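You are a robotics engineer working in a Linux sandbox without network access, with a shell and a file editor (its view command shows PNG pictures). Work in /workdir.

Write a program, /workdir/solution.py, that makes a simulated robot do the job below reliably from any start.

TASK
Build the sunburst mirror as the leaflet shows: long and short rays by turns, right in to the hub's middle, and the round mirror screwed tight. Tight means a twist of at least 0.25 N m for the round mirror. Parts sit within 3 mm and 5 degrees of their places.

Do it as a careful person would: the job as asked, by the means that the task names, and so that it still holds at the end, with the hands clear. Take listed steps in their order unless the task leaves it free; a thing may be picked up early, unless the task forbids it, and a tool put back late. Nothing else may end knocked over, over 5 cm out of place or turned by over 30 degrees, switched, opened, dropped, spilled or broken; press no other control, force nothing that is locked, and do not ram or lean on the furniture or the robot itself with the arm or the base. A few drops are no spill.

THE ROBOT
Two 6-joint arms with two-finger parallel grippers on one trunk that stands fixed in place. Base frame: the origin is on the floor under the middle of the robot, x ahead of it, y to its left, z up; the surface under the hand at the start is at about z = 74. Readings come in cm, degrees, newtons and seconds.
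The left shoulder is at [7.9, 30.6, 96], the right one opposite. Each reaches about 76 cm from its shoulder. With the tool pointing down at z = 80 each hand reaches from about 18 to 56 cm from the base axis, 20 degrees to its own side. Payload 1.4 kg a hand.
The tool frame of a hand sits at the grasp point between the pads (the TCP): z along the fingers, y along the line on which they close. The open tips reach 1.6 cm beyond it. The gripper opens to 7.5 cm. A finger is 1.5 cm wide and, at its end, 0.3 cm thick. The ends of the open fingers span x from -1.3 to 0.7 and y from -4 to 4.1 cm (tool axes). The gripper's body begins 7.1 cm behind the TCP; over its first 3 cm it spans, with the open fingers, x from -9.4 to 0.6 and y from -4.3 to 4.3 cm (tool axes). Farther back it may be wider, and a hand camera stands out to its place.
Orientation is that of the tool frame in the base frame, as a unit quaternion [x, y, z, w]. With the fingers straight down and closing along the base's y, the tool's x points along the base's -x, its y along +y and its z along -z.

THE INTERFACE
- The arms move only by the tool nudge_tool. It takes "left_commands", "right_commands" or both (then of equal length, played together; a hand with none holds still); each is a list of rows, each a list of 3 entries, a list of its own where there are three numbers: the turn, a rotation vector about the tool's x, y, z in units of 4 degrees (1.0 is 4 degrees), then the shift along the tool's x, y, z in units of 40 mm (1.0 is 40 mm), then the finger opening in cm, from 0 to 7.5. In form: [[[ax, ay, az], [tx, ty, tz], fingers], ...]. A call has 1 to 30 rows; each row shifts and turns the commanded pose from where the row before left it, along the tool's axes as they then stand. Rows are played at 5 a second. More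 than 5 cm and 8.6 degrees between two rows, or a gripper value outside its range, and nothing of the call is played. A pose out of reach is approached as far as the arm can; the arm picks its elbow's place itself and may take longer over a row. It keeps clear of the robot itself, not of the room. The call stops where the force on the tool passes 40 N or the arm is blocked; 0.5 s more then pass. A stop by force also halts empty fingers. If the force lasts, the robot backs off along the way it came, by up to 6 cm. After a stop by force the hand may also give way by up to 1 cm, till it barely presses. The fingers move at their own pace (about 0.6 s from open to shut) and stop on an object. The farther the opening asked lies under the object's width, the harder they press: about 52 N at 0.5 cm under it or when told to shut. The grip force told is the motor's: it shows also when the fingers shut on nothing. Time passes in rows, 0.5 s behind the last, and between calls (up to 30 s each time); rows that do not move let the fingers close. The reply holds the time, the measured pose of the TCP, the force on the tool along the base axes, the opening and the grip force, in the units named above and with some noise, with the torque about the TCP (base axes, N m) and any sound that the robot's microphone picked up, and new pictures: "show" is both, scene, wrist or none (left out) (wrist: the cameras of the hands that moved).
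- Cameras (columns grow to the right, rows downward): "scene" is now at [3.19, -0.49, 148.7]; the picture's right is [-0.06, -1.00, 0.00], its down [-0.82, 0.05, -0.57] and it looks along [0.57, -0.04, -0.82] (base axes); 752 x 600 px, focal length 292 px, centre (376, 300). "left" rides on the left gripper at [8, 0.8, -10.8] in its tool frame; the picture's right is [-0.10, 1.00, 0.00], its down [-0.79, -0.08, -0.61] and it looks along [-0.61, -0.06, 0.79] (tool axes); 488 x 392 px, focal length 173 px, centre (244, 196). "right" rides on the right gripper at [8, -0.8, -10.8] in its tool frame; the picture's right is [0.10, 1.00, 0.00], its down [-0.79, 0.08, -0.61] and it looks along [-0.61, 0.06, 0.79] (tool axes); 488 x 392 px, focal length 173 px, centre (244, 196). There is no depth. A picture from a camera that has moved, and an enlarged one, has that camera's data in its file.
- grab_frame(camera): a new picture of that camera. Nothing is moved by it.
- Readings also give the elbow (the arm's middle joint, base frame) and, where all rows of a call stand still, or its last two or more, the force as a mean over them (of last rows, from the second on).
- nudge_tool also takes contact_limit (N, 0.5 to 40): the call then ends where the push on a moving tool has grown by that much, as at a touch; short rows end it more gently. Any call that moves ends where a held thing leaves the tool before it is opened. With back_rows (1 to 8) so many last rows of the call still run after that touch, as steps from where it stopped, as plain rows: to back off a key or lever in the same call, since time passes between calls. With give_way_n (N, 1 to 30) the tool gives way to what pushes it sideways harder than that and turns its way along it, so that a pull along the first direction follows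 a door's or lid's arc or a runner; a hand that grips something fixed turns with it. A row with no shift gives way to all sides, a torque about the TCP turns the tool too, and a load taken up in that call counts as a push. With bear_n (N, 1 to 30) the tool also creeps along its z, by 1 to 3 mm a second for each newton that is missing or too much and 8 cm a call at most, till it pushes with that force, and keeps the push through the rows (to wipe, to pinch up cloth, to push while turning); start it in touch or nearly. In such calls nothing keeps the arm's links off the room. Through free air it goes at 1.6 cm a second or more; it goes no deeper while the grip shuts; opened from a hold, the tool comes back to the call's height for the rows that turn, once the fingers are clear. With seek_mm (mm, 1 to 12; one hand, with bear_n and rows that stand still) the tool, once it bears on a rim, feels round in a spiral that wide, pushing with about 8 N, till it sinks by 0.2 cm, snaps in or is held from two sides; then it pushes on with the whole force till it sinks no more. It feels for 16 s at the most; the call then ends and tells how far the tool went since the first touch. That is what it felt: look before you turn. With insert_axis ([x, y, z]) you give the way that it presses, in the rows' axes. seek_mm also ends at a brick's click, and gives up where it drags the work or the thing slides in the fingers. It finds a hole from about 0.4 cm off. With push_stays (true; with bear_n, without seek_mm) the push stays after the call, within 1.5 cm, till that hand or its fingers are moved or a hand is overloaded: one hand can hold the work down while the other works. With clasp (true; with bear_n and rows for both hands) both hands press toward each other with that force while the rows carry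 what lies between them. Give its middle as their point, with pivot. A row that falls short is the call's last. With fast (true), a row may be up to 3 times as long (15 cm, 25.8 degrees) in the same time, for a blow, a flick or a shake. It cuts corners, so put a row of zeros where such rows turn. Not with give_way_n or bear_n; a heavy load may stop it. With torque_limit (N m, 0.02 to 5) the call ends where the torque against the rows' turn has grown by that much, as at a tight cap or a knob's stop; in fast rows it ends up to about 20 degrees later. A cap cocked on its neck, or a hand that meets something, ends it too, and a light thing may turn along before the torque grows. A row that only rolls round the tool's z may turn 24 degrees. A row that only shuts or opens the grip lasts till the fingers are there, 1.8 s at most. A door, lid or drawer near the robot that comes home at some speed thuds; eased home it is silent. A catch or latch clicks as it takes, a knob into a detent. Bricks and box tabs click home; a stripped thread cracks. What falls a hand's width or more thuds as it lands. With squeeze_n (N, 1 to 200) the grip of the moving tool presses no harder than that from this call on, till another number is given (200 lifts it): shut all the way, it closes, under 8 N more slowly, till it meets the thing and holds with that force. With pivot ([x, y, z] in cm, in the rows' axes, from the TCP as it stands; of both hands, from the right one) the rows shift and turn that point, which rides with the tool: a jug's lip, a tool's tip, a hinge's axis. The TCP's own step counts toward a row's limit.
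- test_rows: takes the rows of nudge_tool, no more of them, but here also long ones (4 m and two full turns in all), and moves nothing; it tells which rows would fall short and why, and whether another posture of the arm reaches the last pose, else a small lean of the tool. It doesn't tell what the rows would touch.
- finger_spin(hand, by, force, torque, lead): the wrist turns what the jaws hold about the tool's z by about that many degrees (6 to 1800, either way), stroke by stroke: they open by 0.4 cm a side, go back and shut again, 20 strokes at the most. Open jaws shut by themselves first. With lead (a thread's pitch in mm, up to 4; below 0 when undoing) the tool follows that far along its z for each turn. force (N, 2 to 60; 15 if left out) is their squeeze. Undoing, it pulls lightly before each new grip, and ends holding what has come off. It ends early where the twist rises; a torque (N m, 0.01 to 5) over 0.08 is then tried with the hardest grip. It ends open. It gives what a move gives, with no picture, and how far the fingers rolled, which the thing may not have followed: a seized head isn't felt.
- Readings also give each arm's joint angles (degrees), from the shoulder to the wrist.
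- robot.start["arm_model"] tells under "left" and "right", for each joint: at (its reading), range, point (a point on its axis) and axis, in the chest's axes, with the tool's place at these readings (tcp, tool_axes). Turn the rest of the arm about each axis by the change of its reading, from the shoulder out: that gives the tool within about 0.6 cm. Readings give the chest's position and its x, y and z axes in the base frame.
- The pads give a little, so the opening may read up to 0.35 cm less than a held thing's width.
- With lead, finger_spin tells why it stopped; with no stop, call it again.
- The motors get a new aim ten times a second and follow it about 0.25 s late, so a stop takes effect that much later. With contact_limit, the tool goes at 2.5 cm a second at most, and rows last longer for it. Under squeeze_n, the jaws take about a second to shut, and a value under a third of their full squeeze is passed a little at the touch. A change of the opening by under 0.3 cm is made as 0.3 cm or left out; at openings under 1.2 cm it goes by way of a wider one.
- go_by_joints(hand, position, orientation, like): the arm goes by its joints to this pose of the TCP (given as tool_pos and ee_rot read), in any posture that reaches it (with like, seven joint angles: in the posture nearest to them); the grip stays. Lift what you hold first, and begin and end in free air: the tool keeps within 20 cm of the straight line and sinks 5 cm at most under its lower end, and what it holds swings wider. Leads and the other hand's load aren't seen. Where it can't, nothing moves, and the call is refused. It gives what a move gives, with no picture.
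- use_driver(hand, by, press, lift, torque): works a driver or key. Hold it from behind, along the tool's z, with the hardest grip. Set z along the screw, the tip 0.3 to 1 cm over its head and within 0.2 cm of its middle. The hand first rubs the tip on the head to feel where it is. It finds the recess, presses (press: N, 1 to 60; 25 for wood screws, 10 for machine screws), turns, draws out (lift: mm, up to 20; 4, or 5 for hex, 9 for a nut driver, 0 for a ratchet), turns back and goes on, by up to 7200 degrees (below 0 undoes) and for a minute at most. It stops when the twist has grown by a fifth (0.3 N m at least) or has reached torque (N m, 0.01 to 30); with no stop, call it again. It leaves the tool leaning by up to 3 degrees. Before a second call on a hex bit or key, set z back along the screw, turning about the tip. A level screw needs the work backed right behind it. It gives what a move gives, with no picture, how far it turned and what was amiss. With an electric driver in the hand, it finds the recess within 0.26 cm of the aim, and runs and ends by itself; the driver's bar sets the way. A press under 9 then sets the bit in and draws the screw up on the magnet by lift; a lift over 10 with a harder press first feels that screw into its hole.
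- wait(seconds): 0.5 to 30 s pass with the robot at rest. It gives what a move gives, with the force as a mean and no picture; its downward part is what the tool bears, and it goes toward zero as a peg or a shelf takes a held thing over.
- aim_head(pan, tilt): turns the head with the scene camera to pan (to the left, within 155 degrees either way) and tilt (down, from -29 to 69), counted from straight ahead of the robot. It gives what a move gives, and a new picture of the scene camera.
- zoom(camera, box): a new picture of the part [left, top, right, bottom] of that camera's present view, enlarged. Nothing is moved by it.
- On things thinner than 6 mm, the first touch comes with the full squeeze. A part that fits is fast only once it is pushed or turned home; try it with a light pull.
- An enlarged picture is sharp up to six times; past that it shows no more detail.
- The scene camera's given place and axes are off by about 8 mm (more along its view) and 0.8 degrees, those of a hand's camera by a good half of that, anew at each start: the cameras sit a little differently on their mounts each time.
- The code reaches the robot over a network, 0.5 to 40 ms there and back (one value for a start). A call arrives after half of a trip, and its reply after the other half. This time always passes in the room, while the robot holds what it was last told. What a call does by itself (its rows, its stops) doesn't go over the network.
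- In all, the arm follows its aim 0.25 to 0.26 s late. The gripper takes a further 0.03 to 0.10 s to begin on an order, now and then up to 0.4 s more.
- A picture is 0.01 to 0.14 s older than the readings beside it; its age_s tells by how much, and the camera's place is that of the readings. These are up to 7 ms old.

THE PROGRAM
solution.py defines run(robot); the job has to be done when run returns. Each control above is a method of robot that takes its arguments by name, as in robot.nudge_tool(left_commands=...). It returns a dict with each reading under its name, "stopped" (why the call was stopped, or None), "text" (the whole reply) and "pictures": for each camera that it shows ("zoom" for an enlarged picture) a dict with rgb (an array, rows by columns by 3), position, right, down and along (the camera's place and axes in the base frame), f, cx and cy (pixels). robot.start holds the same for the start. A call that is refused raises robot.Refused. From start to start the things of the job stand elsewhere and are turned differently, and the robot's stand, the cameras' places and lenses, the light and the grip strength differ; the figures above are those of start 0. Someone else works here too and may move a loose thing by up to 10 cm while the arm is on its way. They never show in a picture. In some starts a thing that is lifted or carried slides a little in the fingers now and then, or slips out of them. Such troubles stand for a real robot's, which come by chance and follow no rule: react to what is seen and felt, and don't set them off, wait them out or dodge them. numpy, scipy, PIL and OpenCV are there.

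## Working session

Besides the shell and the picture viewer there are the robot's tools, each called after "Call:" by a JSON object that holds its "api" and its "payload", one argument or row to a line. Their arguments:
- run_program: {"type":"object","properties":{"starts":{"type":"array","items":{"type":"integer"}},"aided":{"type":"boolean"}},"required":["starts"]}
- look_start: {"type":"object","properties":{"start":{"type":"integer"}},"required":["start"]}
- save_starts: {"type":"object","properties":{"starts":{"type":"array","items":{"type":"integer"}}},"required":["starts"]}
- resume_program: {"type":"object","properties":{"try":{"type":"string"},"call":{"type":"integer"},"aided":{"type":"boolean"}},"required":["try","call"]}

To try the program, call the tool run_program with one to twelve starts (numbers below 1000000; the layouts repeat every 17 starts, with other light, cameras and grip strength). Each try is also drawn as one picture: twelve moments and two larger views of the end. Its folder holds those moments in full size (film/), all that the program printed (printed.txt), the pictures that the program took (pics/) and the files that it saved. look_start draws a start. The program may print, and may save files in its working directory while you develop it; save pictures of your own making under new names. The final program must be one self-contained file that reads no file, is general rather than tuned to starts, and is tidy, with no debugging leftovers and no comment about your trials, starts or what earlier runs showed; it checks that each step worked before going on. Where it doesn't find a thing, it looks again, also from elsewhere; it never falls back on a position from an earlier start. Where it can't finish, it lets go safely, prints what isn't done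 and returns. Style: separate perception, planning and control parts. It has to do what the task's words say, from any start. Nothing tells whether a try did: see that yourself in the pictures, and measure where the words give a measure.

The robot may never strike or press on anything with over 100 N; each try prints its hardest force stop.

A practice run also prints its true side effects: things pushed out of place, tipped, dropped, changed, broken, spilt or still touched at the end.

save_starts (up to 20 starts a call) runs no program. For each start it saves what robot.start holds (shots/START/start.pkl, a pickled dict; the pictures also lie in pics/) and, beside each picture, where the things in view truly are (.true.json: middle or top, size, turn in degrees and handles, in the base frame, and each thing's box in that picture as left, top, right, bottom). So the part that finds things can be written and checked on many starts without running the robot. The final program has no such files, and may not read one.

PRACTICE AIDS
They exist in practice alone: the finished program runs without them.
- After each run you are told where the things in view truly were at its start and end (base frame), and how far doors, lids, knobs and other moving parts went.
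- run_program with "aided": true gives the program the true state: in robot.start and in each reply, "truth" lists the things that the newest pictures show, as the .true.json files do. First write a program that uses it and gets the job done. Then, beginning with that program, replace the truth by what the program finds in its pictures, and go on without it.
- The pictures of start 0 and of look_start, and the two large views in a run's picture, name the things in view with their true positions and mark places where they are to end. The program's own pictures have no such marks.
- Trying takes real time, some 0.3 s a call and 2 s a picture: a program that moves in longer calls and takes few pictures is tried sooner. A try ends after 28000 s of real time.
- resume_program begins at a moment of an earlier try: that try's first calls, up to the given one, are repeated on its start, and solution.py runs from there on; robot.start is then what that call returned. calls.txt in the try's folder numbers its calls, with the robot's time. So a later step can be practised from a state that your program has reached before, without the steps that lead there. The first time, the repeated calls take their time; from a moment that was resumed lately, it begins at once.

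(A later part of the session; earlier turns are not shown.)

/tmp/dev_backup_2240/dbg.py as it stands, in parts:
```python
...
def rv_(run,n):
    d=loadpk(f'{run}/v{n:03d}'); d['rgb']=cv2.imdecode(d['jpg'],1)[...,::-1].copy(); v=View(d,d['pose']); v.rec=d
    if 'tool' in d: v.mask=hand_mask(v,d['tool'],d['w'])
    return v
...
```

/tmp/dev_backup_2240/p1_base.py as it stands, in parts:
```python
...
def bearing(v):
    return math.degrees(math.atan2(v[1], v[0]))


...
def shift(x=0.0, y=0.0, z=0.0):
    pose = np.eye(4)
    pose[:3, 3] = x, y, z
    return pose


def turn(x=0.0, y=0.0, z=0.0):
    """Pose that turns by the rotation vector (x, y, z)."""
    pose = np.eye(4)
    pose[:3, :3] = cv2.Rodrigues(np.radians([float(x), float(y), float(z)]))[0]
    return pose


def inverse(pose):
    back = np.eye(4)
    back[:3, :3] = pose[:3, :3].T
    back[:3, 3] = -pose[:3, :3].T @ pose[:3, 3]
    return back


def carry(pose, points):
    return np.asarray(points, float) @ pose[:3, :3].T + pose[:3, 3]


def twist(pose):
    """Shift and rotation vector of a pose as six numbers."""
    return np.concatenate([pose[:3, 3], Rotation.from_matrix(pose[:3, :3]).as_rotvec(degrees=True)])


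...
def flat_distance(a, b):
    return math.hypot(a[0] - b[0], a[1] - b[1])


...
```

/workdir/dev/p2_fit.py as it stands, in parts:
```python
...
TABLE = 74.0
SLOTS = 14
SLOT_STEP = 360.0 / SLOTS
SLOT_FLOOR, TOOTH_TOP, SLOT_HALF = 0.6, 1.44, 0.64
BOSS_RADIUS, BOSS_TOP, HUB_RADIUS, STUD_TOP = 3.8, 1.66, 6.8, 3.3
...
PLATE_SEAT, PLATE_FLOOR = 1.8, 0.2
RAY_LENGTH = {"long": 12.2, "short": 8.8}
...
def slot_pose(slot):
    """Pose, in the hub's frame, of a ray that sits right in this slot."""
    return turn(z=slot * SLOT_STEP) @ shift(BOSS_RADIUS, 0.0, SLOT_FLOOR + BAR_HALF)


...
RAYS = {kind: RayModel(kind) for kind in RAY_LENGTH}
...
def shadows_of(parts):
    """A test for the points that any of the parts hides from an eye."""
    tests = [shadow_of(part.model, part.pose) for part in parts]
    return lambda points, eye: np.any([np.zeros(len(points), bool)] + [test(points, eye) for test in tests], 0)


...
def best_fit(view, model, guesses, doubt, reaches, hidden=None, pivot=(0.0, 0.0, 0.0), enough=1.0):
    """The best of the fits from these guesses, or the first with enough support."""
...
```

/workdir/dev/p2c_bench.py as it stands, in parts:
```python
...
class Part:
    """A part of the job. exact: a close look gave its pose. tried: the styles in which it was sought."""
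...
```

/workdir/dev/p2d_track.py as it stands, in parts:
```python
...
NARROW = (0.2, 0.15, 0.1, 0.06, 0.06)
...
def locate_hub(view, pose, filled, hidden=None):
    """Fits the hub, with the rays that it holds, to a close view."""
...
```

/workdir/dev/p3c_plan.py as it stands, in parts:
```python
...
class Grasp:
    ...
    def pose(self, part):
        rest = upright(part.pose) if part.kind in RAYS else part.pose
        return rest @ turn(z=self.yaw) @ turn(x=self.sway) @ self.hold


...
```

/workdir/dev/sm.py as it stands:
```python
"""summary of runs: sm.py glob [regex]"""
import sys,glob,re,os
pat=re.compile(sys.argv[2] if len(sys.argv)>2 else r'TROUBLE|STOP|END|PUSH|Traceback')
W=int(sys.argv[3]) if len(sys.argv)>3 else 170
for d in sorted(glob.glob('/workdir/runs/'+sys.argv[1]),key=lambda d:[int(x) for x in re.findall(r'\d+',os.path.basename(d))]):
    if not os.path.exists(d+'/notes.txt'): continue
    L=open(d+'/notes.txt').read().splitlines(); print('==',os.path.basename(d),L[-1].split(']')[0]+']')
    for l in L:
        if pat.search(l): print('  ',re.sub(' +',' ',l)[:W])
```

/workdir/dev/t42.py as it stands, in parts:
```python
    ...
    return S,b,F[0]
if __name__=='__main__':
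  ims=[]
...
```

```bash
cd /workdir/dev; cat p2e_survey.py; sed -n 1,110p p2_fit.py
```

```text
# ---------------------------------------------------------------------------
# Perception: the survey of the table
# ---------------------------------------------------------------------------

MAT_TOP, RACK_TOP, SIGN_TOP, TALLEST = 74.8, 75.4, 77.6, 101.0
MAP_LEVEL, FARTHEST = RACK_TOP, 80.0
STAMP = np.indices((65, 65)).transpose(1, 2, 0) * CELL - 32 * CELL


def ramp(values, low, high):
    return np.clip((values - low) / (high - low), 0.0, 1.0).astype(np.float32)


def filtered(grid, stamp):
    return cv2.filter2D(grid, -1, stamp.astype(np.float32), borderType=cv2.BORDER_CONSTANT)


def mean_of(cells):
    """A stamp that takes the mean over these of its cells."""
    return cells / cells.sum()


def band(inner, outer, centre=(0.0, 0.0)):
    radius = np.linalg.norm(STAMP - centre, axis=2)
    return (radius >= inner) & (radius <= outer)


def cleaned(cells, radius):
    """The cells without the specks and lines that are narrower than twice the radius."""
    return grown(grown(cells.astype(np.uint8), -radius), radius) > 0


def widened(cells, margin):
    return grown(cells.astype(np.uint8), margin) > 0


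def peaks(score, least, count):
    """Column and row of the highest peaks, at least 1.5 cm apart."""
    rows, columns = np.nonzero((score >= grown(score, 1.5)) & (score > least))
    return [(columns[k], rows[k]) for k in np.argsort(-score[rows, columns])[:count]]


def box_round(cells):
    return cv2.minAreaRect(np.argwhere(cells)[:, ::-1].astype(np.float32))


class Survey:
    """The table as seen from above, put together from one or more views, by its colours."""

    def __init__(self, views, earlier=None):
        self.views = views
        grid = np.dstack([*(np.indices(GRID_SHAPE) * CELL + GRID_CORNER[:, None, None]), np.full(GRID_SHAPE, MAP_LEVEL)])
        colours, self.seen = np.zeros((*GRID_SHAPE, 3), np.float32), np.zeros(GRID_SHAPE, bool)
        for view in views:
            pixels = view.project(grid)
            shown = view.shows(pixels)
            colours[shown] = view.colours(pixels)[shown]
            self.seen |= shown
        logs = np.log(colours + 4.0)
        tones = np.dstack([logs[..., 0] - logs[..., 1], logs[..., 2] - logs[..., 1], np.log(colours.mean(2) + 4.0)])
        woody = self.seen & (tones[..., 1] < -0.12) & (tones[..., 1] > -0.6) & (tones[..., 0] > 0.0)
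        red, blue, light = (tones - np.median(tones[woody], axis=0)).transpose(2, 0, 1)
        grey = ramp(blue, 0.1, 0.2) * ramp(red, -0.45, -0.3) * self.seen
        self.gold = ramp(-blue, 0.2, 0.45) * ramp(red, -0.2, -0.1)
        self.teal = ramp(-red, 0.35, 0.6)
        self.brown = ramp(red, 0.0, 0.1) * ramp(-light, 0.25, 0.5) * (1.0 - self.gold)
        self.silver = grey * ramp(light, -0.5, -0.25)
        self.slate = (grey > 0.5) & (light < -0.28)
        self.wood = (np.abs(red) < 0.13) & (np.abs(blue) < 0.13) & (light > -0.9) & (light < 0.45) & self.seen
        self.dbg = (red, blue, light, colours)  #dbg
        if earlier is None:
            self.map_table()
            self.map_floor([])
        else:
            self.field, self.floor = earlier.field & self.seen, earlier.floor

    def view_of(self, place):
        return min(self.views, key=lambda v: np.abs(v.project(place) / v.size - 0.5).max())

    def along_sight(self, place, height):
        """Where a thing that shows at this place of the map is, if it has this height."""
        eye = self.view_of(place).eye
        return eye + (place - eye) * (height - eye[2]) / (place[2] - eye[2])

    def footprint(self, parts, margin):
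        """The cells of the map that show these parts."""
        covered = np.zeros(GRID_SHAPE, np.uint8)
        for part in parts:
            for place, (radius, rise) in zip(part.core, part.model.bulk[:, 3:]):
                for level in (0.0, rise):
                    paint(covered, self.along_sight(place + [0.0, 0.0, level], MAP_LEVEL), radius + margin, 1)
        return covered > 0

    def map_table(self):
        """Marks the table's top and, as the place to search, all of it but the leaflet."""
        wood = cleaned(self.wood, 0.5)
        middle = wood[:, round(cell_of([0.0, -40.0])[0]):round(cell_of([0.0, 40.0])[0])]
        self.front = int(np.percentile(middle.argmax(0), 25)) + 2
        self.table = np.maximum.accumulate(wood, axis=0)
        self.table[:self.front] = False
        count, labels = cv2.connectedComponents(cleaned(widened(self.table & ~wood, 0.5), 2.75).astype(np.uint8))
        patches = [labels == label for label in range(1, count)]
        paper = np.any([patch & (patch.sum() * CELL ** 2 > 400.0) & (self.slate[patch].mean() < 0.15) for patch in patches], 0)
        self.paper = np.maximum.accumulate(paper, axis=0)
        self.field = ~widened(self.paper, 1.5)
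        self.field[:max(self.front - 4, 0)] = False
        self.field[round(cell_of([FARTHEST, 0.0])[1]):] = False

    def map_floor(self, parts):
        """Marks the heights of mats and racks, and where the signs stand."""
        top = self.field & (np.indices(GRID_SHAPE)[0] >= self.front + 2)
        slate = cleaned(self.slate & top & ~self.footprint(parts, 0.8), 0.5)
        wood = self.wood & top & ~self.footprint([part for part in parts if part.kind not in RAYS], 0.8)
        count, labels = cv2.connectedComponents(widened(slate, 4.0).astype(np.uint8))
        self.floor, self.signs = np.full(GRID_SHAPE, TABLE, np.float32), np.zeros(GRID_SHAPE, np.uint8)
        for label in range(1, count):
            box = box_round((labels == label) & slate)
            if 18.0 < min(box[1]) * CELL and max(box[1]) * CELL < 40.0:
                corners = np.array([self.along_sight(place_at(*c, MAP_LEVEL), MAT_TOP) for c in cv2.boxPoints(box)])
                mat = cv2.fillConvexPoly(np.zeros(GRID_SHAPE, np.uint8), np.round(cell_of(corners)).astype(np.int32), 1)
                self.floor[mat > 0] = MAT_TOP
                ends = corners[np.argsort(corners[:, 0])[2:]]
                cv2.line(self.signs, *np.round(cell_of(ends + [0.6, 0.0, 0.0])).astype(int).tolist(), 1, 2)
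                self.map_rack(widened(mat, -0.75), wood, unit(ends[1] - ends[0]))

    def map_rack(self, mat, wood, across):
        """Marks the rack: its two rails are the lanes along the mat that are mostly wood."""
        lanes = np.round(np.tensordot(across[:2], np.indices(GRID_SHAPE), 1)).astype(int)
        lanes -= lanes.min()
        rails = np.nonzero(np.bincount(lanes[mat], wood[mat]) * CELL > 9.0)[0]
        if len(rails) and np.ptp(rails) * CELL < 9.0:
            self.floor[mat & (lanes >= rails.min()) & (lanes <= rails.max())] = RACK_TOP

    def ground(self, parts):
        """The heights of all but these parts; an unknown thing counts as high as it can be."""
        known = self.wood | ~self.seen | self.footprint(parts, 0.8) | (grown(self.floor, 1.0) > TABLE)
        unknown = widened(widened(cleaned(self.table & ~known, 0.75) | self.paper, 1.5), -1.5)
        ground, depth = np.where(self.signs > 0, np.float32(SIGN_TOP), self.floor), np.zeros(GRID_SHAPE[1], np.float32)
        for row, present in zip(ground, unknown):
            depth = (depth + CELL) * present
            np.maximum(row, np.minimum(TABLE + 4.0 * depth, TALLEST), out=row)
        return ground

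    def hub_places(self):
        """The places that look most like the hub's ring of teeth."""
        score = filtered(self.brown, mean_of(band(4.4, 6.4)) - mean_of(band(0.0, 3.0) | band(7.6, 8.0)))
        return [self.along_sight(place_at(*cell, MAP_LEVEL), TABLE + TOOTH_TOP) - [0.0, 0.0, TOOTH_TOP]
                for cell in peaks(score * self.field, 0.12, 2)]

    def amiss(self, hub, filled):
        """The filled slots whose ray's ball doesn't show in its place, if the hub has this pose."""
        def share(slot, kind):
            ball = self.along_sight(carry(hub @ slot_pose(slot), RAYS[kind].ball), MAP_LEVEL)
            return lookup(self.teal if kind == "short" else self.silver, ball + ring(0.5, 0.0, 6)).mean()

        return [slot for slot, kind in filled.items() if share(slot, kind) < 0.4]

    def find_discs(self, kind, known, floor):
        """A list of the plate or the mirror where it rests on the floor; empty if it isn't seen."""
        model, free = MODELS[kind], self.field & ~self.footprint([part for part in known if part.kind == "short"], 0.3)
        if kind == "plate":
            score = filtered(self.silver, mean_of(band(3.2, 6.4)) - mean_of(band(7.3, 8.0)))
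        else:
            score = filtered(self.gold * free, mean_of(band(2.2, 3.2)) - mean_of(band(0.0, 1.8) | band(3.8, 4.5)))
        options = []
        for column, row in peaks(score * self.field, 0.45 if kind == "plate" else 0.12, 3):
            spot = place_at(column, row, MAP_LEVEL)
            middle = self.along_sight(spot, lookup(floor, spot) + 0.6 * model.height)
            guesses = [resting(model, middle + offset, floor) for offset in np.r_[np.zeros((1, 3)), ring(0.7, 0.0, 4)]]
            fit = best_fit(self.view_of(spot), model, guesses, [1.0, 1.0, 0.02, 4.0, 4.0, 0.01], WIDE)
            options.append((fit.support + score[row, column], fit.pose))
            note("  disc", kind, spot[:2], score[row, column], fit.support, tilt_of(fit.pose))  #dbg
        merit, pose = max(options, key=lambda pair: pair[0], default=(0.0, None))
        return [Part(kind, levelled(pose))] if merit > 0.8 else []

    def ray_scores(self, kind, free):
        """For each cell, how well a ray with its middle there suits the colours, and its yaw."""
        length, yaws, scores = RAY_LENGTH[kind], np.arange(0.0, 360.0, 6.0), []
        bar_colour, ball_colour = (self.gold, self.teal) if kind == "short" else (self.silver, self.silver)
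        for yaw in yaws:
            along, across = STAMP @ heading(yaw)[:2] + length / 2, np.abs(STAMP @ heading(yaw + 90.0)[:2])
            beside, centre = (along > 0.0) & (along < length - 2 * BALL), heading(yaw)[:2] * (length / 2 - BALL)
            bar = filtered(bar_colour * free, mean_of(beside & (across < 0.5)) - mean_of(beside & (np.abs(across - 1.35) < 0.3)))
            ball = filtered(ball_colour * free, mean_of(band(0.0, BALL, centre) & (across > 0.5))
                            - mean_of(band(1.6, 2.1, centre) & ((along > length - BALL) | (across > 1.2))))
            scores.append(0.6 * bar + 0.4 * ball - np.maximum(0.3 - np.minimum(bar, ball), 0.0))
        return np.max(scores, 0), yaws[np.argmax(scores, 0)]

    def find_rays(self, kind, count, known, floor):
        """Up to so many rays of this kind that rest on the floor, apart from the known parts."""
        score, yaws = self.ray_scores(kind, ~self.footprint([part for part in known if part.kind in (kind, "plate")], 0.1))
        model, middle, rays = RAYS[kind], (RAY_LENGTH[kind] / 2, 0.0, 0.0), []
        moves = moves_about(middle, np.linspace(-0.8, 0.8, 11), np.linspace(-0.45, 0.45, 7), np.linspace(-4.5, 4.5, 7))
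        note("  scores", kind, np.array([score[r, c] for c, r in peaks(score * self.field, 0.3, count + 3)]))  #dbg
        for column, row in peaks(score * self.field, 0.6, count + 6):
            spot, yaw = place_at(column, row, MAP_LEVEL), yaws[row, column]
            level = carry(lying(kind, spot, yaw, floor), middle)[2] + 0.3 * (kind == "long")
            pose = scan(self.view_of(spot), model, lying(kind, self.along_sight(spot, level), yaw, floor), moves, 0.15)
            ray = Part(kind, lying(kind, carry(pose, middle), yaw_of(pose), floor))
            if len(rays) < count and not any(ray.overlaps(other) for other in rays + known):
                rays.append(ray)
        return rays

    def find_loose(self, bench):
        """Adds to the bench those of its missing parts that are seen."""
        floor = np.maximum(Relief(self.floor, bench.built()[1:]).heights,
                           np.minimum(Relief(self.floor, [bench.hub]).heights, TABLE + SLOT_FLOOR))
        for kind in ("plate", "long", "short", "mirror"):
            count = bench.lacking(kind) - len(bench.loose_of(kind))
            if count > 0 and kind in RAYS:
                bench.loose += self.find_rays(kind, count, bench.parts(), floor)
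            elif count > 0:
                bench.loose += self.find_discs(kind, bench.parts(), floor)


# ---------------------------------------------------------------------------
# Perception: pictures and edge models
# ---------------------------------------------------------------------------

TABLE = 74.0
SLOTS = 14
SLOT_STEP = 360.0 / SLOTS
SLOT_FLOOR, TOOTH_TOP, SLOT_HALF = 0.6, 1.44, 0.64
BOSS_RADIUS, BOSS_TOP, HUB_RADIUS, STUD_TOP = 3.8, 1.66, 6.8, 3.3
BAR_HALF, BALL = 0.6, 1.2
PLATE_SEAT, PLATE_FLOOR = 1.8, 0.2
RAY_LENGTH = {"long": 12.2, "short": 8.8}
RAY_LOOKS = {"long": (0.021, 1.205, 0.03), "short": (0.013, 1.18, 0.05)}

ANY, DARK, BRIGHT = 0, 1, -1


class View:
    """A picture and the pose of the camera that took it."""

    def __init__(self, picture, pose):
        self.rgb = picture["rgb"]
        self.pose = pose
        self.f = picture["f"]
        self.centre = np.array([picture["cx"], picture["cy"]])
        self.size = np.array(self.rgb.shape[1::-1])
        self.eye = place_of(pose)
        self.smooth = cv2.GaussianBlur(self.rgb.astype(np.float32), (0, 0), 0.7)
        self.mask = np.zeros(self.rgb.shape[:2], np.uint8)

    def project(self, points):
        local = (np.asarray(points, float) - self.eye) @ self.pose[:3, :3]
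        return self.centre + self.f * local[..., :2] / np.maximum(local[..., 2:], 0.5)

    def sight(self, pixels):
        flat = (np.asarray(pixels, float) - self.centre) / self.f
        return unit(np.concatenate([flat, np.ones_like(flat[..., :1])], -1) @ self.pose[:3, :3].T)

    def on_level(self, pixels, height):
        sight = self.sight(pixels)
        return self.eye + sight * (height - self.eye[2]) / sight[..., 2:]

    def shows(self, pixels, margin=2.0):
        """Which pixels lie in the picture and aren't masked."""
        whole = np.clip(pixels, 0, self.size - 1).astype(int)
        return np.all((pixels > margin) & (pixels < self.size - margin), -1) & (self.mask[whole[..., 1], whole[..., 0]] == 0)

    def colours(self, pixels):
        """Smoothed colours at a grid (rows, columns, 2) of pixel positions."""
        grid = (pixels - 0.5).astype(np.float32)
        return cv2.remap(self.smooth, grid, None, cv2.INTER_LINEAR, borderMode=cv2.BORDER_REPLICATE)


def edge_table(points, along, outward, shade, weight=1.0, slack=0.012):
    """One row for each edge point: place, direction, outward side, shade inside, weight, slack."""
    ones = np.ones((len(points), 1))
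    return np.hstack([points] + [column * ones for column in (along, outward, shade, weight, slack)])


def circle_edges(radius, height, count, shade, weight=1.0):
    out = ring(1.0, 0.0, count)
    return edge_table(ring(radius, height, count), ring(1.0, 0.0, count, 90.0), out, shade, weight)


def ball_edges(centre, radius, eye, slack, count=28):
    sight = eye - centre
    far = norm(sight)
    side = unit(np.cross(sight, [0.31, 0.95, 0.02]))
    axes = np.array([side, np.cross(sight / far, side), sight / far])
    out = ring(1.0, 0.0, count) @ axes
    near = radius * radius / far
    points = centre + near * axes[2] + out * math.sqrt(radius * radius - near * near)
    return edge_table(points, ring(1.0, 0.0, count, 90.0) @ axes, out, ANY, slack=slack)


class Prism:
    """A convex body given as a stack of quadrilaterals, sampled along its edges."""

    def __init__(self, layers, spacing, shortest=0.7):
        corners = np.concatenate(layers)
        top = len(corners) - 4
        faces = [[0, 1, 2, 3], [top, top + 1, top + 2, top + 3]]
        faces += [[k + i, k + (i + 1) % 4, k + 4 + (i + 1) % 4, k + 4 + i]
                  for k in range(0, top, 4) for i in range(4)]
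        sides = {}
        for face in faces:
            quad = corners[face]
            normal = unit(np.cross(quad[2] - quad[0], quad[3] - quad[1]))
            normal *= np.sign(normal @ (quad.mean(0) - corners.mean(0)))
            for i in range(4):
                sides.setdefault(tuple(sorted((face[i], face[i - 1]))), []).append(normal)
        rows = []
        for (a, b), normals in sides.items():
            run = corners[b] - corners[a]
            if norm(run) >= shortest:
                count = max(3, round(norm(run) / spacing))
                for t in np.linspace(0.17, norm(run) - 0.17, count) / norm(run):
                    rows.append(np.r_[corners[a] + t * run, unit(run), normals[0], normals[1]])
        self.rows = np.array(rows)

    def repeated(self, poses):
        rows = self.rows.reshape(-1, 4, 3)
        self.rows = np.concatenate([rows @ p[:3, :3].T for p in poses]).reshape(-1, 12)
        return self

    def edges(self, eye, shade, crease_weight=0.0):
        points, along, first, second = np.split(self.rows, 4, 1)
        sight = unit(eye - points)
        a, b = (sight * first).sum(1), (sight * second).sum(1)
        rim = (a > 0) != (b > 0)
```

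```bash
cd /workdir/dev; cat env.py v.py tr.py ins.py; python sm.py '036_start4' "TROUBLE" 100 | head -50
```

```text
import glob
CTX={}; LOG=[]; TRUTH=[]
def note(*a):
    if CTX.get('verbose'): print(*a)
for f in sorted(glob.glob('/workdir/dev/p[123]*.py'))+['/workdir/dev/dbg.py']: exec(open(f).read())
import sys
exec(open('/workdir/dev/env.py').read())
show([rv_(sys.argv[1],int(n)).rgb for n in sys.argv[3:]],3 if len(sys.argv)<10 else 4,s=float(sys.argv[2]))
import sys
exec(open('/workdir/dev/env.py').read())
for n in sys.argv[2:]:
    r=rv_(sys.argv[1],int(n)).rec; T=r['truth']
    h=[t for t in T if 'hub' in t['name']]
    q=[t for t in T if 'ray' in t['name'] and 'tool' in r and flat_distance(t['centre'],place_of(r['tool']))<2.6]
    print(n,h and (h[0]['centre'],h[0]['yaw'],h[0]['tilt']),[(t['centre'],t['yaw'],t['tilt'],round(bearing(np.subtract(t['centre'],h[0]['centre'])),1) if h else 0) for t in q], twist(r['tool'])[:3] if 'tool' in r else '')
import sys,glob,re,numpy as np
np.set_printoptions(precision=2,suppress=True,linewidth=200)
vec=lambda s:[np.array(x.split(),float) for x in re.findall(r'\[([-\d\s.e+]+)\]',s.split('] ',1)[1])]
for g in sys.argv[1:]:
  for d in sorted(glob.glob('/workdir/runs/'+g)):
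    rows=[];cur=None
    for l in open(d+'/notes.txt'):
        b=l.split('] ',1)[1]
        if b.startswith('SLOT'): cur=dict(n=0,ins=None,end=None,gap=None,t=l.split()[2][:-1],rev=0,hub=None,ok=1); rows.append(cur)
        if cur is None: continue
        if re.match(r'long \[|short \[',b): cur['rev']='True' in b; cur['k']=b[0]
        if b.startswith('     off') and cur['end'] is None: cur['n']+=1
        if b.startswith('   held') and cur['end'] is None: cur['hub']=vec(l)[1]; cur['hs']=float(b.split()[-2])
        if b.startswith('     in') and cur['ins'] is None: cur['ins']=vec(l)[0]
        if b.startswith('     end'): cur['end']=vec(l)[0]
        if b.startswith('    seat') and cur['gap'] is None: cur['gap']=vec(l)[0][0]
        if b.startswith('TROUBLE') and cur['gap'] is None or "isn't in its slot" in b: cur['ok']=0
    R=[r for r in rows if r['ins'] is not None and r['end'] is not None]
    f=lambda k:' '.join('%.0f'%(100*x) for x in k)
    print('==',d.split('/')[-1],len(rows),'ok',''.join(str(r['ok']) for r in rows),'\n kind',' '.join(r['k']+'r'*r['rev']+str(r['n']) for r in R),'\n y',f([r['ins'][1]+1.3*np.sin(np.radians(r['ins'][5])) for r in R]),'\n z',f([r['ins'][2] for r in R]),'\n hubmove',f([np.hypot(*r['hub'][:2]) for r in R]),'\n hubsup',f([r['hs'] for r in R]),'\n endx',f([r['end'][0] for r in R]),'\n gap',f([r['gap'] if r['gap'] is not None else 9 for r in R]))
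== 036_start4 [1873 3091s v545]
   [250 435s v95] TROUBLE a ray isn't in its slot
   [328 554s v119] TROUBLE a ray isn't in its slot
   [392 651s v133] TROUBLE the hub or the held ray isn't seen
   [421 700s v141] TROUBLE the hub or the held ray isn't seen
   [594 978s v183] TROUBLE the hub or the held ray isn't seen
   [662 1081s v198] TROUBLE the hub or the held ray isn't seen
   [695 1134s v206] TROUBLE the hub or the held ray isn't seen
   [727 1183s v215] TROUBLE the hub or the held ray isn't seen
   [792 1284s v229] TROUBLE the hub or the held ray isn't seen
   [824 1335s v237] TROUBLE the hub or the held ray isn't seen
   [853 1382s v245] TROUBLE the hub or the held ray isn't seen
   [882 1430s v253] TROUBLE the hub or the held ray isn't seen
   [913 1478s v261] TROUBLE the hub or the held ray isn't seen
   [944 1527s v269] TROUBLE the hub or the held ray isn't seen
   [974 1576s v277] TROUBLE the hub or the held ray isn't seen
   [1008 1631s v285] TROUBLE the hub or the held ray isn't seen
   [1034 1675s v293] TROUBLE the hub or the held ray isn't seen
   [1048 1702s v299] TROUBLE a short ray can't be taken as planned
   [1123 1827s v314] TROUBLE the hub or the held ray isn't seen
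   [1149 1873s v322] TROUBLE the hub or the held ray isn't seen
   [1176 1920s v330] TROUBLE the hub or the held ray isn't seen
   [1207 1972s v338] TROUBLE the hub or the held ray isn't seen
   [1241 2028s v348] TROUBLE the hub or the held ray isn't seen
   [1268 2075s v356] TROUBLE the hub or the held ray isn't seen
   [1296 2125s v364] TROUBLE the hub or the held ray isn't seen
   [1325 2174s v372] TROUBLE the hub or the held ray isn't seen
   [1355 2224s v380] TROUBLE the hub or the held ray isn't seen
   [1383 2271s v388] TROUBLE the hub or the held ray isn't seen
   [1411 2320s v396] TROUBLE the hub or the held ray isn't seen
   [1438 2366s v404] TROUBLE the hub or the held ray isn't seen
   [1497 2479s v426] TROUBLE a ray isn't in its slot
   [1576 2606s v448] TROUBLE a long ray can't be taken as planned
   [1617 2679s v463] TROUBLE a ray isn't in its slot
   [1682 2784s v486] TROUBLE a ray isn't in its slot
   [1718 2845s v498] TROUBLE a long ray can't be taken as planned
   [1782 2941s v521] TROUBLE a ray isn't in its slot
   [1797 2965s v527] TROUBLE the fingers missed a long ray
   [1872 3085s v545] TROUBLE a ray isn't in its slot
```

```bash
cd /workdir/dev; grep -B9 "held ray isn't seen" ../runs/036_start4/notes.txt | cut -c1-210 | sed 's/  */ /g' | sed -n '1,22p;66,88p'; cat dbg.py | head -60
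```

```text
[371 612s v130] check [-0.08 0.12 0.16 0.02 0.03 0.39] 0.86 250
[371 612s v130] seat 7 long -180 [-0.12 -0.12 -0. -0.03 0.14 0.66] 0.89 70
[371 612s v130] TRUE hub [35.7, 6.1, 75.6] 77.00 gaps -25:-0.73/75.7/6 179:-0.10/75.7/6 -129:-0.01/75.4/32 -77:-0.05 26:-0.55/75.7/6
[371 612s v130] SLOT 5 long 129.06
[375 626s v131] long [59.86 46.34 74.59] ('left', True, 15.0) 7.00 0.00 3.60 2.69 [-0.58 0.17 0.31 1.7 0.49 -0.03] 0.98 98 pitch -2.7 true tilt 3 dz 0.25
[383 635s v131] width 1.09 [ 0.01 -0.12 -0.02 0.18 -0.14 0.11] 7.00 3.60 7.68
[387 645s v132] held [-0.22 0.02 0.12 0.09 0.11 0.03] 0.95 58 hub [ 0.03 -0.08 -0.11 0.08 0.29 -0.4 ] 0.87 385
[388 648s v132] off [ 0.66 0.15 2.23 -0.03 -0.52 -0.12] [1.58 0.39 0.74]
[392 651s v133] held [ 0.02 -0.01 0.03 0.24 0.01 -0.02] 0.91 56 hub [-0.05 0.21 0.04 0.02 -0.05 -0.03] 0.58 131
[392 651s v133] TROUBLE the hub or the held ray isn't seen
--
[404 670s v138] SURVEY 5 [] {'long': 2, 'short': 7, 'plate': 1, 'mirror': 1} amiss []
[404 670s v138] TRUE hub [35.7, 6.1, 75.6] 77.00 gaps -25:-0.73/75.7/6 179:-0.10/75.7/6 -129:-0.01/75.4/32 -77:-0.05 26:-0.55/75.7/6
[404 670s v138] spot [35.45 6.59 74. ] 1.5 46.97 [35. 6.5 74. ] 1.5 46.62 True
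[404 670s v138] SLOT 5 long 128.67
[406 679s v139] long [54.23 28.84 74.59] ('left', True, 0.0) 0.00 0.00 3.60 1.50 [-0.08 0.1 0.1 3.05 0.09 1.38] 0.99 97 pitch -3.1 true tilt 3 dz 0.12
[412 685s v139] width 1.09 [ 0.05 0.03 -0.1 -0.23 -0.39 -0.11] 0.00 3.60 6.50
[415 693s v140] held [-0.27 0.01 0.13 0.08 0.13 0.24] 0.92 54 hub [-0.04 -0.02 -0.06 0.17 0.2 -0.09] 0.87 404
[416 696s v140] off [ 0.68 0.03 2.11 0.03 -0.4 -0.2 ] [1.53 0.23 0.74]
[421 700s v141] held [ 0.01 -0. 0.03 0.13 0.01 -0.07] 0.80 45 hub [-0.07 0.21 -0. -0.05 -0.03 0.11] 0.63 133
[421 700s v141] TROUBLE the hub or the held ray isn't seen
--
--
[778 1265s v227] width 1.09 [ 0.17 -0.02 0.06 -0.2 0.08 -0.18] 0.00 3.60 7.19
[781 1272s v228] held [ 0.06 0.03 -0.11 -0. -0.48 -0.13] 0.90 38 hub [-0.16 0.1 -0.04 0.33 0.05 0.21] 0.73 570
[782 1277s v228] off [ 0.64 0.21 2.22 0.62 -0.09 0.16] [1.26 0.58 0.74]
[787 1282s v228] STOP right None [0.1, 0.1, 2.8] [ 54.96 34.81 107.4 25.22 -5.01 29.33] [-0.09 0.19 -0.01 -0.01 -0.01 -0.06] ["right hand out of reach, approached as far as the arm can: row 1 (row 1: the 
[788 1282s v228] STOP right None [0.2, -0.8, 2.5] [ 54.94 34.83 107.39 25.22 -5.01 29.38] [ 0.03 0.17 0.01 0. -0.18 -0.05] ["right hand out of reach, approached as far as the arm can: row 1 (row 1: the
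[789 1283s v228] STOP right None [-0.8, -1.2, 4.5] [ 54.94 34.84 107.39 25.21 -5.01 29.39] [-0. 0.17 0. 0.01 -0.13 -0.09] ["right hand out of reach, approached as far as the arm can: row 1 (row 1: th
[790 1284s v228] STOP right None [0.7, -1.8, 4.1] [ 54.94 34.84 107.39 25.21 -5.01 29.39] [ 0. 0.18 0. 0. -0.14 -0.09] ["right hand out of reach, approached as far as the arm can: row 1 (row 1: the
[791 1284s v228] STOP right None [-0.5, 0.8, 4.5] [ 54.93 34.84 107.38 25.19 -4.98 29.39] [ 0.01 0.18 0.01 0.02 -0.17 -0.09] ["right hand out of reach, approached as far as the arm can: row 1 (row 1: the
[792 1284s v229] held [ 0.05 -0.01 0.05 0.01 0.03 0.03] 0.86 35 hub [ 0.13 -0.09 -0.21 0. 0.06 -0.01] 0.49 128
[792 1284s v229] TROUBLE the hub or the held ray isn't seen
--
[804 1303s v234] SURVEY 12 [] {'long': 0, 'short': 2, 'plate': 1, 'mirror': 1} amiss []
[804 1303s v234] TRUE hub [35.6, 5.9, 75.6] 77.00 gaps 77:-0.03/75.4/44 -26:-0.69/75.7/6 154:-0.10 179:-0.20/75.7/6 50:-0.03 -128:0.00/75.4/38 0:-0.00 -77:0.07 -52:0.06 25:-0.37/75.7/6 104:-0.07 128:0.00
[804 1303s v234] spot [35.38 6.31 74. ] 1.25 46.70 [35. 6.5 74. ] 1.5 46.62 True
[804 1303s v234] SLOT 8 short -153.60
[806 1309s v235] short [ 35.99 -50.47 74.56] ('right', True, 0.0) 0.00 0.00 3.60 1.50 [-0. -0.24 -0.11 0.11 -0.02 1.33] 0.87 64 pitch -4.9 true tilt 5 dz -0.18
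[811 1315s v235] width 1.09 [-0.13 -0.06 0.01 0.1 0.04 0.01] 0.00 3.60 6.50
[814 1323s v236] held [-0.22 -0.01 0.02 0.06 -0.06 0.01] 0.79 27 hub [-0.09 0.01 -0.05 0.23 -0.17 0.31] 0.74 597
[815 1327s v236] off [ 0.63 0.24 2.1 0.11 -0.51 0.02] [1.23 0.54 0.74]
[824 1335s v237] held [ 0.08 -0.01 0.08 -0.08 0.32 0.06] 0.81 30 hub [ 0.17 -0.13 -0.14 0.09 0.12 -0.07] 0.61 220
[824 1335s v237] TROUBLE the hub or the held ray isn't seen
--
import pickle, glob
np.set_printoptions(precision=2,suppress=True,linewidth=200)
def picpose(p):
    T=np.eye(4); T[:3,:3]=Rotation.from_matrix(np.array([p['right'],p['down'],p['along']]).T).as_matrix(); T[:3,3]=p['position']; return T
def loadpk(n): return pickle.load(open(sorted(glob.glob('/workdir/runs/'+n+'.pkl'))[0],'rb'))
def loadv(n):
    p=loadpk(n); v=View(p,picpose(p)); v.pic=p; return v
def overlay(view,items,name=None,s=2,hidden=None):
    im=cv2.resize(view.rgb,None,fx=s,fy=s,interpolation=cv2.INTER_CUBIC); C=[(0,255,0),(255,0,255),(0,120,255),(255,0,0)]
    for k,(m,T) in enumerate(items):
        P=carry(T,m.edges(carry(inverse(T),view.eye))[:,:3])
        if hidden is not None: P=P[~hidden(P,view.eye)]
        for u in view.project(P):
            if abs(u).max()<3000: cv2.circle(im,tuple(np.round((u*s-.5)*16).astype(int).tolist()),16,C[k%4],-1,cv2.LINE_AA,4)
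    if name: cv2.imwrite(name,im[...,::-1])
    return im
def rv_(run,n):
    d=loadpk(f'{run}/v{n:03d}'); d['rgb']=cv2.imdecode(d['jpg'],1)[...,::-1].copy(); v=View(d,d['pose']); v.rec=d
    if 'tool' in d: v.mask=hand_mask(v,d['tool'],d['w'])
    return v
def show(ims,cols=3,name='/tmp/a.png',s=1.0):
    h=max(i.shape[0] for i in ims); w=max(i.shape[1] for i in ims); W=np.zeros((h*((len(ims)+cols-1)//cols),w*min(cols,len(ims)),3),np.uint8)
    for k,i in enumerate(ims): W[k//cols*h:k//cols*h+i.shape[0],k%cols*w:k%cols*w+i.shape[1]]=i
    if s!=1: W=cv2.resize(W,None,fx=s,fy=s,interpolation=cv2.INTER_AREA)
    cv2.imwrite(name,W[...,::-1])
```

```bash
cd /workdir/dev; sed -n 110,375p p2_fit.py
```

```text
        rim = (a > 0) != (b > 0)
        table = [edge_table(points[rim], along[rim], (first + second)[rim], shade)]
        crease = (a > 0.12) & (b > 0.12)
        if crease_weight:
            table.append(edge_table(points[crease], along[crease], (first - second)[crease], ANY, crease_weight))
        return np.concatenate(table)


def hidden_by_box(points, eye, low, high):
    """Which points lie behind or in the box from low to high, as seen from the eye."""
    run = eye - points
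    run = np.where(np.abs(run) < 1e-9, 1e-9, run)
    a, b = (np.asarray(low) - points) / run, (np.asarray(high) - points) / run
    enter, leave = np.minimum(a, b).max(1), np.maximum(a, b).min(1)
    return (enter < leave) & (leave > 0) & (enter < 1)


def hidden_by_disc(points, eye, radius, height):
    run = eye - points
    cross = points + run * ((height - points[:, 2]) / run[:, 2])[:, None]
    return (points[:, 2] < height - 0.01) & (np.hypot(cross[:, 0], cross[:, 1]) < radius)


def hidden_by_ball(points, eye, centre, radius):
    sight = unit(eye - points)
    reach = np.maximum(((centre - points) * sight).sum(1), 0.0)
    return np.linalg.norm(points + sight * reach[:, None] - centre, axis=1) < radius


def slot_pose(slot):
    """Pose, in the hub's frame, of a ray that sits right in this slot."""
    return turn(z=slot * SLOT_STEP) @ shift(BOSS_RADIUS, 0.0, SLOT_FLOOR + BAR_HALF)


class RayModel:
    """A ray: the origin is the middle of its blunt end and x runs to the ball."""

    def __init__(self, kind):
        self.length = RAY_LENGTH[kind]
        self.bar_length = self.length - 2 * BALL + 0.2
        self.ball = np.array([self.length - BALL, 0.0, 0.0])
        square = np.array([[0, -1, -1], [0, 1, -1], [0, 1, 1], [0, -1, 1]]) * BAR_HALF
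        bevel, self.ball_radius, self.ball_slack = RAY_LOOKS[kind]
        face = square * (1.0 - bevel / BAR_HALF)
        self.bar = Prism([face, face + [self.bar_length, 0, 0]], 0.3)
        self.bulk = np.array([[x, 0.0, 0.0, 0.7, BAR_HALF] for x in np.arange(0.5, self.bar_length, 0.6)]
                             + [[*self.ball, BALL, BALL]])
        self.hull = np.concatenate([square + [x, 0, 0] for x in np.arange(0.0, self.bar_length, 1.5)]
                                   + [self.ball + BALL * np.r_[ring(1.0, 0.0, 6), [[0, 0, -1]]]])

    def hides(self, points, eye, margin=0.05):
        half = BAR_HALF + margin
        return (hidden_by_box(points, eye, [-margin, -half, -half], [self.bar_length, half, half])
                | hidden_by_ball(points, eye, self.ball, BALL + margin))

    def edges(self, eye):
        bar = self.bar.edges(eye, ANY, 0.4)
        end = bar[:, 0] < 1e-6
        bar[end, 10] = np.where(bar[end, 2] > BAR_HALF - 0.05, 4.0, 1.0)
        bar = bar[~hidden_by_ball(bar[:, :3], eye, self.ball, BALL)]
        ball = ball_edges(self.ball, self.ball_radius, eye, self.ball_slack)
        half = BAR_HALF + 0.1
        ball = ball[~hidden_by_box(ball[:, :3], eye, [0, -half, -half], [self.bar_length + 0.1, half, half])]
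        return np.concatenate([bar, ball])


RAYS = {kind: RayModel(kind) for kind in RAY_LENGTH}


def tooth_layer(height, half_gap):
    half = SLOT_STEP / 2
    spread = [(r, s * (r * sind(half) - half_gap) / cosd(half)) for r, s in ((3.9, -1), (6.7, -1), (6.7, 1), (3.9, 1))]
    return np.array([[x, y, height] for x, y in spread])


class DiscModel:
    """A round part: the origin is under its middle, the outline gives its height over the radius."""

    def __init__(self, outline, circles):
        self.radii, self.heights = np.transpose(outline)
        self.radius, self.height = self.radii.max(), self.heights.max()
        self.bulk = np.array([[0.0, 0.0, 0.0, self.radius, self.height]])
        self.hull = np.concatenate([ring(self.radius, 0.0, 16), ring(self.radius / 2, 0.0, 8)])
        self.table = np.concatenate([circle_edges(r, z, max(20, round(14 * r)), ANY, w) for r, z, w in circles])

    def hides(self, points, eye, margin=0.05):
        hidden, run = np.zeros(len(points), bool), eye - points
        for level in np.linspace(0.0, self.height, 8):
            cross = points + run * ((level - points[:, 2]) / run[:, 2])[:, None]
            radius = np.hypot(cross[:, 0], cross[:, 1])
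            solid = (radius < self.radius + margin) & (level < np.interp(radius, self.radii, self.heights) + 0.01)
            hidden |= solid & (level > points[:, 2] + 0.05)
        return hidden

    def edges(self, eye):
        return self.table[~self.hides(self.table[:, :3], eye, 0.0)]


PLATE = DiscModel([(0.0, PLATE_FLOOR), (5.59, PLATE_FLOOR), (5.6, 1.4), (6.6, 1.4)],
                  [(6.6, 1.4, 1.0), (5.6, 1.4, 1.0), (5.58, PLATE_FLOOR, 0.5), (6.6, 0.0, 0.5), (0.55, PLATE_FLOOR, 2.0)])
MIRROR = DiscModel([(0.0, 1.54), (2.82, 1.54), (2.9, 1.4)], [(2.9, 1.4, 0.7), (2.55, 1.54, 1.5), (2.9, 0.0, 1.0)])


class HubModel:
    """The hub with the rays in its slots: the origin is under its middle and x runs along a slot."""

    teeth = Prism([tooth_layer(SLOT_FLOOR, SLOT_HALF), tooth_layer(TOOTH_TOP - 0.17, SLOT_HALF),
                   tooth_layer(TOOTH_TOP, SLOT_HALF + 0.116)], 0.45
                  ).repeated([turn(z=(k + 0.5) * SLOT_STEP) for k in range(SLOTS)])

    bulk = np.array([[0.0, 0.0, 0.0, HUB_RADIUS, BOSS_TOP], [0.0, 0.0, 0.0, 0.5, STUD_TOP]])
    hull = ring(HUB_RADIUS, 0.0, 16)

    def __init__(self, filled=None):
        self.filled = filled or {}

    def edges(self, eye):
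        teeth = self.teeth.edges(eye, DARK)
        teeth = teeth[~hidden_by_disc(teeth[:, :3], eye, BOSS_RADIUS + 0.05, BOSS_TOP)]
        side = unit([-eye[1], eye[0], 0.0])
        shaft = np.outer(np.linspace(2.1, 3.1, 5), [0, 0, 1])
        stud = [edge_table(shaft + 0.39 * out, [0, 0, 1], out, ANY, 0.5, 0.03) for out in (side, -side)]
        table = np.concatenate([teeth, circle_edges(3.66, BOSS_TOP, 56, BRIGHT, 0.5)] + stud)
        owner = np.full(len(table), -1)
        for slot, kind in self.filled.items():
            pose = slot_pose(slot)
            ray = RAYS[kind].edges(carry(inverse(pose), eye))
            outside = np.maximum(ray[:, :1] - (HUB_RADIUS - BOSS_RADIUS), 0.0)
            slack = 0.025 + 0.01 * outside + 0.08 * (np.abs(ray[:, 3:4]) < 0.999)
            keep = (ray[:, 0] > 0.4) & ((outside[:, 0] > 0.5) | (ray[:, 2] > 0))
            ray = edge_table(carry(pose, ray[:, :3]), ray[:, 3:6] @ pose[:3, :3].T, ray[:, 6:9] @ pose[:3, :3].T,
                             ANY, ray[:, 10:11] * np.where(outside > 0, 0.35, 0.7), slack)[keep]
            table, owner = np.concatenate([table, ray]), np.r_[owner, np.full(len(ray), slot)]
        for slot, kind in self.filled.items():
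            keep = (owner == slot) | ~shadow_of(RAYS[kind], slot_pose(slot))(table[:, :3], eye)
            table, owner = table[keep], owner[keep]
        return table


MODELS = dict(RAYS, hub=HubModel(), plate=PLATE, mirror=MIRROR)


def shadow_of(model, pose):
    """A test for the points that the part at this pose hides from an eye."""
    back = inverse(pose)
    return lambda points, eye: model.hides(carry(back, points), carry(back, eye), 0.12)


def shadows_of(parts):
    """A test for the points that any of the parts hides from an eye."""
    tests = [shadow_of(part.model, part.pose) for part in parts]
    return lambda points, eye: np.any([np.zeros(len(points), bool)] + [test(points, eye) for test in tests], 0)


def find_edges(view, pixels, normals, shade, reach):
    """Searches along each normal for the edge; gives its offset in pixels and its contrast."""
    step = 0.5 if reach < 12 else 1.0
    count = int(reach / step) + 3
    offsets = np.arange(-count, count + 1) * step
    line = pixels[:, None] + normals[:, None] * offsets[:, None]
    side = (normals[:, ::-1] * [1.2, -1.2])[:, None]
    colour = (view.colours(line) + view.colours(line + side) + view.colours(line - side)) / 3
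    change = colour[:, 4:] - colour[:, :-4]
    level = cv2.blur(colour.mean(2), (11, 1))[:, 2:-2] + 25.0
    light = change.mean(2)
    tint = change - colour[:, 2:-2] * (light / (colour[:, 2:-2].mean(2) + 5.0))[..., None]
    free = np.sqrt(light ** 2 + 1.5 * (tint ** 2).sum(2))
    strength = np.where(shade[:, None] == ANY, free, light * shade[:, None])
    offsets = offsets[2:-2]
    peak = (strength[:, 1:-1] >= strength[:, :-2]) & (strength[:, 1:-1] > strength[:, 2:])
    merit = np.sqrt(np.maximum(strength / level, 0)) * np.exp(-0.7 * (offsets / reach) ** 2)
    best = (merit[:, 1:-1] * peak).argmax(1) + 1
    rows = np.arange(len(pixels))
    before, top, after = (strength[rows, best + k] for k in (-1, 0, 1))
    fine = np.clip(0.5 * (after - before) / np.maximum(2 * top - before - after, 1e-6), -0.5, 0.5)
    return offsets[best] + fine * step, top / level[rows, best] * peak[rows, best - 1]


class Fit:
    """A fitted pose, the share of edge points that were found, and its uncertainty."""

    def __init__(self, pose, support, count, spread):
        self.pose, self.support, self.count, self.spread = pose, support, count, spread


def edge_terms(view, model, pose, reach, hidden):
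    """Linearised edge errors in cm for small moves of the model along its own axes."""
    eye = carry(inverse(pose), view.eye)
    table = model.edges(eye)
    points = carry(pose, table[:, :3])
    pixels = view.project(points)
    keep = view.shows(pixels, 4.0)
    if hidden is not None:
        keep &= ~hidden(points, view.eye)
    if keep.sum() < 3:
        return None
    table, points, pixels = table[keep], points[keep], pixels[keep]
    across = unit(np.cross(table[:, 3:6], table[:, :3] - eye))
    across *= np.where((across * table[:, 6:9]).sum(1) < 0, -1.0, 1.0)[:, None]
    along = unit(view.project(points + 0.01 * table[:, 3:6] @ pose[:3, :3].T) - pixels)
    normals = along[:, ::-1] * [1, -1]
    scale = ((view.project(points + 0.01 * across @ pose[:3, :3].T) - pixels) * normals).sum(1) / 0.01
    normals *= np.sign(scale)[:, None]
    scale = np.maximum(np.abs(scale), 1e-3)
    offset, contrast = find_edges(view, pixels, normals, table[:, 9], max(2.0, reach * np.median(scale)))
    slope = np.hstack([across, np.radians(np.cross(table[:, :3], across))])
    clear = np.clip((contrast - 0.03) / 0.07, 0.0, 1.0)
    return slope, offset / scale, clear, np.hypot(0.35 / scale, table[:, 11]), table[:, 10]


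def fit_pose(views, model, guess, doubt, reaches, hidden=None, pivot=(0.0, 0.0, 0.0)):
    """Moves the model from the guess onto the edges in the views.

    doubt: how far the guess may be off along and about its axes, taken at the pivot.
    reaches: how far edges are sought in each round.
    """
    pose, centre = guess, shift(*pivot)
    prior = np.diag(1.0 / np.square(doubt))
    for reach in reaches:
        terms = [t for t in (edge_terms(v, model, pose, reach, hidden) for v in views) if t]
        if not terms:
            return Fit(guess, 0.0, 0, np.array(doubt, float))
        slope, error, clear, noise, weight = (np.concatenate(part) for part in zip(*terms))
        slope[:, 3:] -= np.radians(np.cross(pivot, slope[:, :3]))
        drift = twist(inverse(guess @ centre) @ pose @ centre)
        move = np.zeros(6)
        for width in (0.7, 0.45, 0.3, 0.2, 0.2):
            sigma = np.maximum(noise * 1.5, reach * width)
            trust = clear * weight / (1 + ((error - slope @ move) / sigma) ** 2) ** 2
            gain = trust / (4.0 * np.maximum(noise, 0.1 * reach) ** 2)
            normal = slope.T @ (slope * gain[:, None]) + prior
            move = np.linalg.solve(normal, slope.T @ (gain * error) - prior @ drift)
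        pose = pose @ centre @ from_twist(move) @ inverse(centre)
    found = (np.abs(error - slope @ move) < 2.5 * noise) & (clear > 0.15)
    return Fit(pose, float(np.average(found, weights=weight)), int(found.sum()), np.sqrt(np.diag(np.linalg.inv(normal))))


def best_fit(view, model, guesses, doubt, reaches, hidden=None, pivot=(0.0, 0.0, 0.0), enough=1.0):
    """The best of the fits from these guesses, or the first with enough support."""
    fits = []
    for guess in guesses:
        fits.append(fit_pose([view], model, guess, doubt, reaches, hidden, pivot))
        if fits[-1].support > enough and fits[-1].count >= 25:
            break
    return max(fits, key=lambda fit: fit.support * min(fit.count, 25))


def moves_about(pivot, along, across, yaws):
    """All small moves in the level that are made up of these shifts and turns about the pivot."""
    turns = np.array([shift(*pivot) @ turn(z=yaw) @ inverse(shift(*pivot)) for yaw in yaws])
    return np.concatenate([shift(x, y) @ turns for x in along for y in across])


def scan(view, model, guess, moves, step):
    """The guess after the move that brings most of the model's edges onto edges, weak or strong."""
    table = model.edges(carry(inverse(guess), view.eye))
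    points = carry(guess, table[:, :3])
    along = view.project(points + step * table[:, 3:6] @ guess[:3, :3].T) - view.project(points)
    normals = unit(along[:, ::-1] * [1, -1]) * max(1.0, 0.6 * step * view.f / norm(view.eye - place_of(guess)))
    poses = guess @ moves
    pixels = view.project(table[:, :3] @ poses[:, :3, :3].transpose(0, 2, 1) + poses[:, None, :3, 3])
    inner, outer = view.colours(pixels - normals), view.colours(pixels + normals)
    contrast = np.linalg.norm(inner - outer, axis=2) / (inner.mean(2) + outer.mean(2) + 50.0)
    return poses[((contrast / (contrast + 0.08) * view.shows(pixels)) @ table[:, 10]).argmax()]
```

```bash
cd /workdir/dev; cat > seatset.py <<'E'
exec(open('/workdir/dev/env.py').read())
import re,os
def seatset(globs):
    for g in globs:
      for d in sorted(glob.glob('/workdir/runs/'+g)):
        run=os.path.basename(d); seen=set()
        for l in open(d+'/notes.txt'):
            m=re.match(r'\[\d+ \d+s v(\d+)\]     seat (\d+) (\w+) (-?\d+)',l)
            if not m: continue
            v=rv_(run,int(m[1])); T=v.rec['truth']; h=[t for t in T if 'hub' in t['name']]
            if not h: continue
            h=h[0]; hub=shift(*h['centre'][:2],TABLE)@turn(z=h['yaw'])
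            k=np.round((float(m[4])-h['yaw'])/SLOT_STEP*2)/2
            hub=shift(*h['centre'][:2],TABLE)@turn(z=float(m[4]))
            filled={};tr=None
            for t in T:
                if 'ray' in t['name'] and flat_distance(t['centre'],h['centre'])<12:
                    s=int(round((bearing(np.subtract(t['centre'],h['centre']))-float(m[4]))/SLOT_STEP))%SLOTS
                    filled[s]=t['name'].split()[0]
                    if s==0: tr=t
            if tr is None: continue
            plate=[t for t in T if 'plate' in t['name'] and flat_distance(t['centre'],h['centre'])<2]
            cover=[Part('plate',hub@shift(z=PLATE_SEAT))] if plate else []
            fit=locate_hub(v,hub,filled,shadows_of(cover))
            cover=[Part('plate',fit.pose@shift(z=PLATE_SEAT))] if plate else []
            yield dict(run=run,n=int(m[1]),hub=fit.pose,sup=fit.support,kind=m[3],tr=tr,cover=bool(plate),gap=flat_distance(tr['centre'],h['centre'])-RAY_LENGTH[m[3]]/2-BOSS_RADIUS)
if __name__=='__main__':
    S=list(seatset(['036_*','035_*'])); pickle.dump(S,open('/tmp/seats.pkl','wb')); print(len(S))
E
time python seatset.py
cat > t45.py <<'E'
exec(open('/workdir/dev/env.py').read())
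S=pickle.load(open('/tmp/seats.pkl','rb'))
def fits(v,hub,kind,cover):
    back=inverse(hub); hidden=shadows_of(cover)
    def sunk(points, eye):
        local = carry(back, points)
        return (np.hypot(local[:, 0], local[:, 1]) < HUB_RADIUS + 0.4) & (local[:, 2] < TOOTH_TOP) | hidden(points, eye)
    out=[];B=RAYS[kind].ball
    for rise,roll in ((0,0),(0.95,0),(0.25,45)):
        lie=shift(*B)@turn(y=math.degrees(rise/B[0]))@shift(*-B)@turn(x=roll)
        g=[hub@slot_pose(0)@shift(gap)@lie for gap in (0,.3,.7)+((-0.5,) if rise else ())]
        out.append(best_fit(v,RAYS[kind],g,[0.4,0.06,0.04,1.0,0.3,1.0],NARROW,sunk))
    return out
good=[]
for s in S:
    v=rv_(s['run'],s['n']); F=fits(v,s['hub'],s['kind'],[Part('plate',s['hub']@shift(z=PLATE_SEAT))]*s['cover'])
    sup=np.array([f.support for f in F]); ok=s['tr']['centre'][2]==75.2 and s['tr']['tilt']%90==0
    off=twist(inverse(s['hub']@slot_pose(0))@F[0].pose)
    if ok: good.append(np.r_[sup,s['cover'],off[0]-s['gap'],s['kind']=='long'])
    if not ok or sup[1:].max()>sup[0]-0.03: print(s['run'],s['n'],s['kind'],s['cover'],s['tr']['centre'][2],s['tr']['tilt'],'%.2f'%s['gap'],sup,off[[0,1,5]],'hub %.2f'%s['sup'])
good=np.array(good)
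for c in (0,1):
  for k in (0,1):
    G=good[(good[:,3]==c)&(good[:,5]==k)]; print(c,k,len(G),np.percentile(G[:,:3],[5,50,95],axis=0).T.ravel(),'gap err',np.percentile(G[:,4],[5,50,95]))
E
time python t45.py
```

```text
Traceback (most recent call last):
  File "/workdir/dev/seatset.py", line 28, in <module>
    S=list(seatset(['036_*','035_*'])); pickle.dump(S,open('/tmp/seats.pkl','wb')); print(len(S))
  File "/workdir/dev/seatset.py", line 7, in seatset
    for l in open(d+'/notes.txt'):
             ~~~~^^^^^^^^^^^^^^^^
FileNotFoundError: [Errno 2] No such file or directory: '/workdir/runs/035_start1/notes.txt'

real	2m33.037s
user	2m31.940s
sys	0m0.164s
Traceback (most recent call last):
  File "/workdir/dev/t45.py", line 2, in <module>
    S=pickle.load(open('/tmp/seats.pkl','rb'))
                  ~~~~^^^^^^^^^^^^^^^^^^^^^^^
FileNotFoundError: [Errno 2] No such file or directory: '/tmp/seats.pkl'

real	0m0.460s
user	0m0.557s
sys	0m0.061s
```

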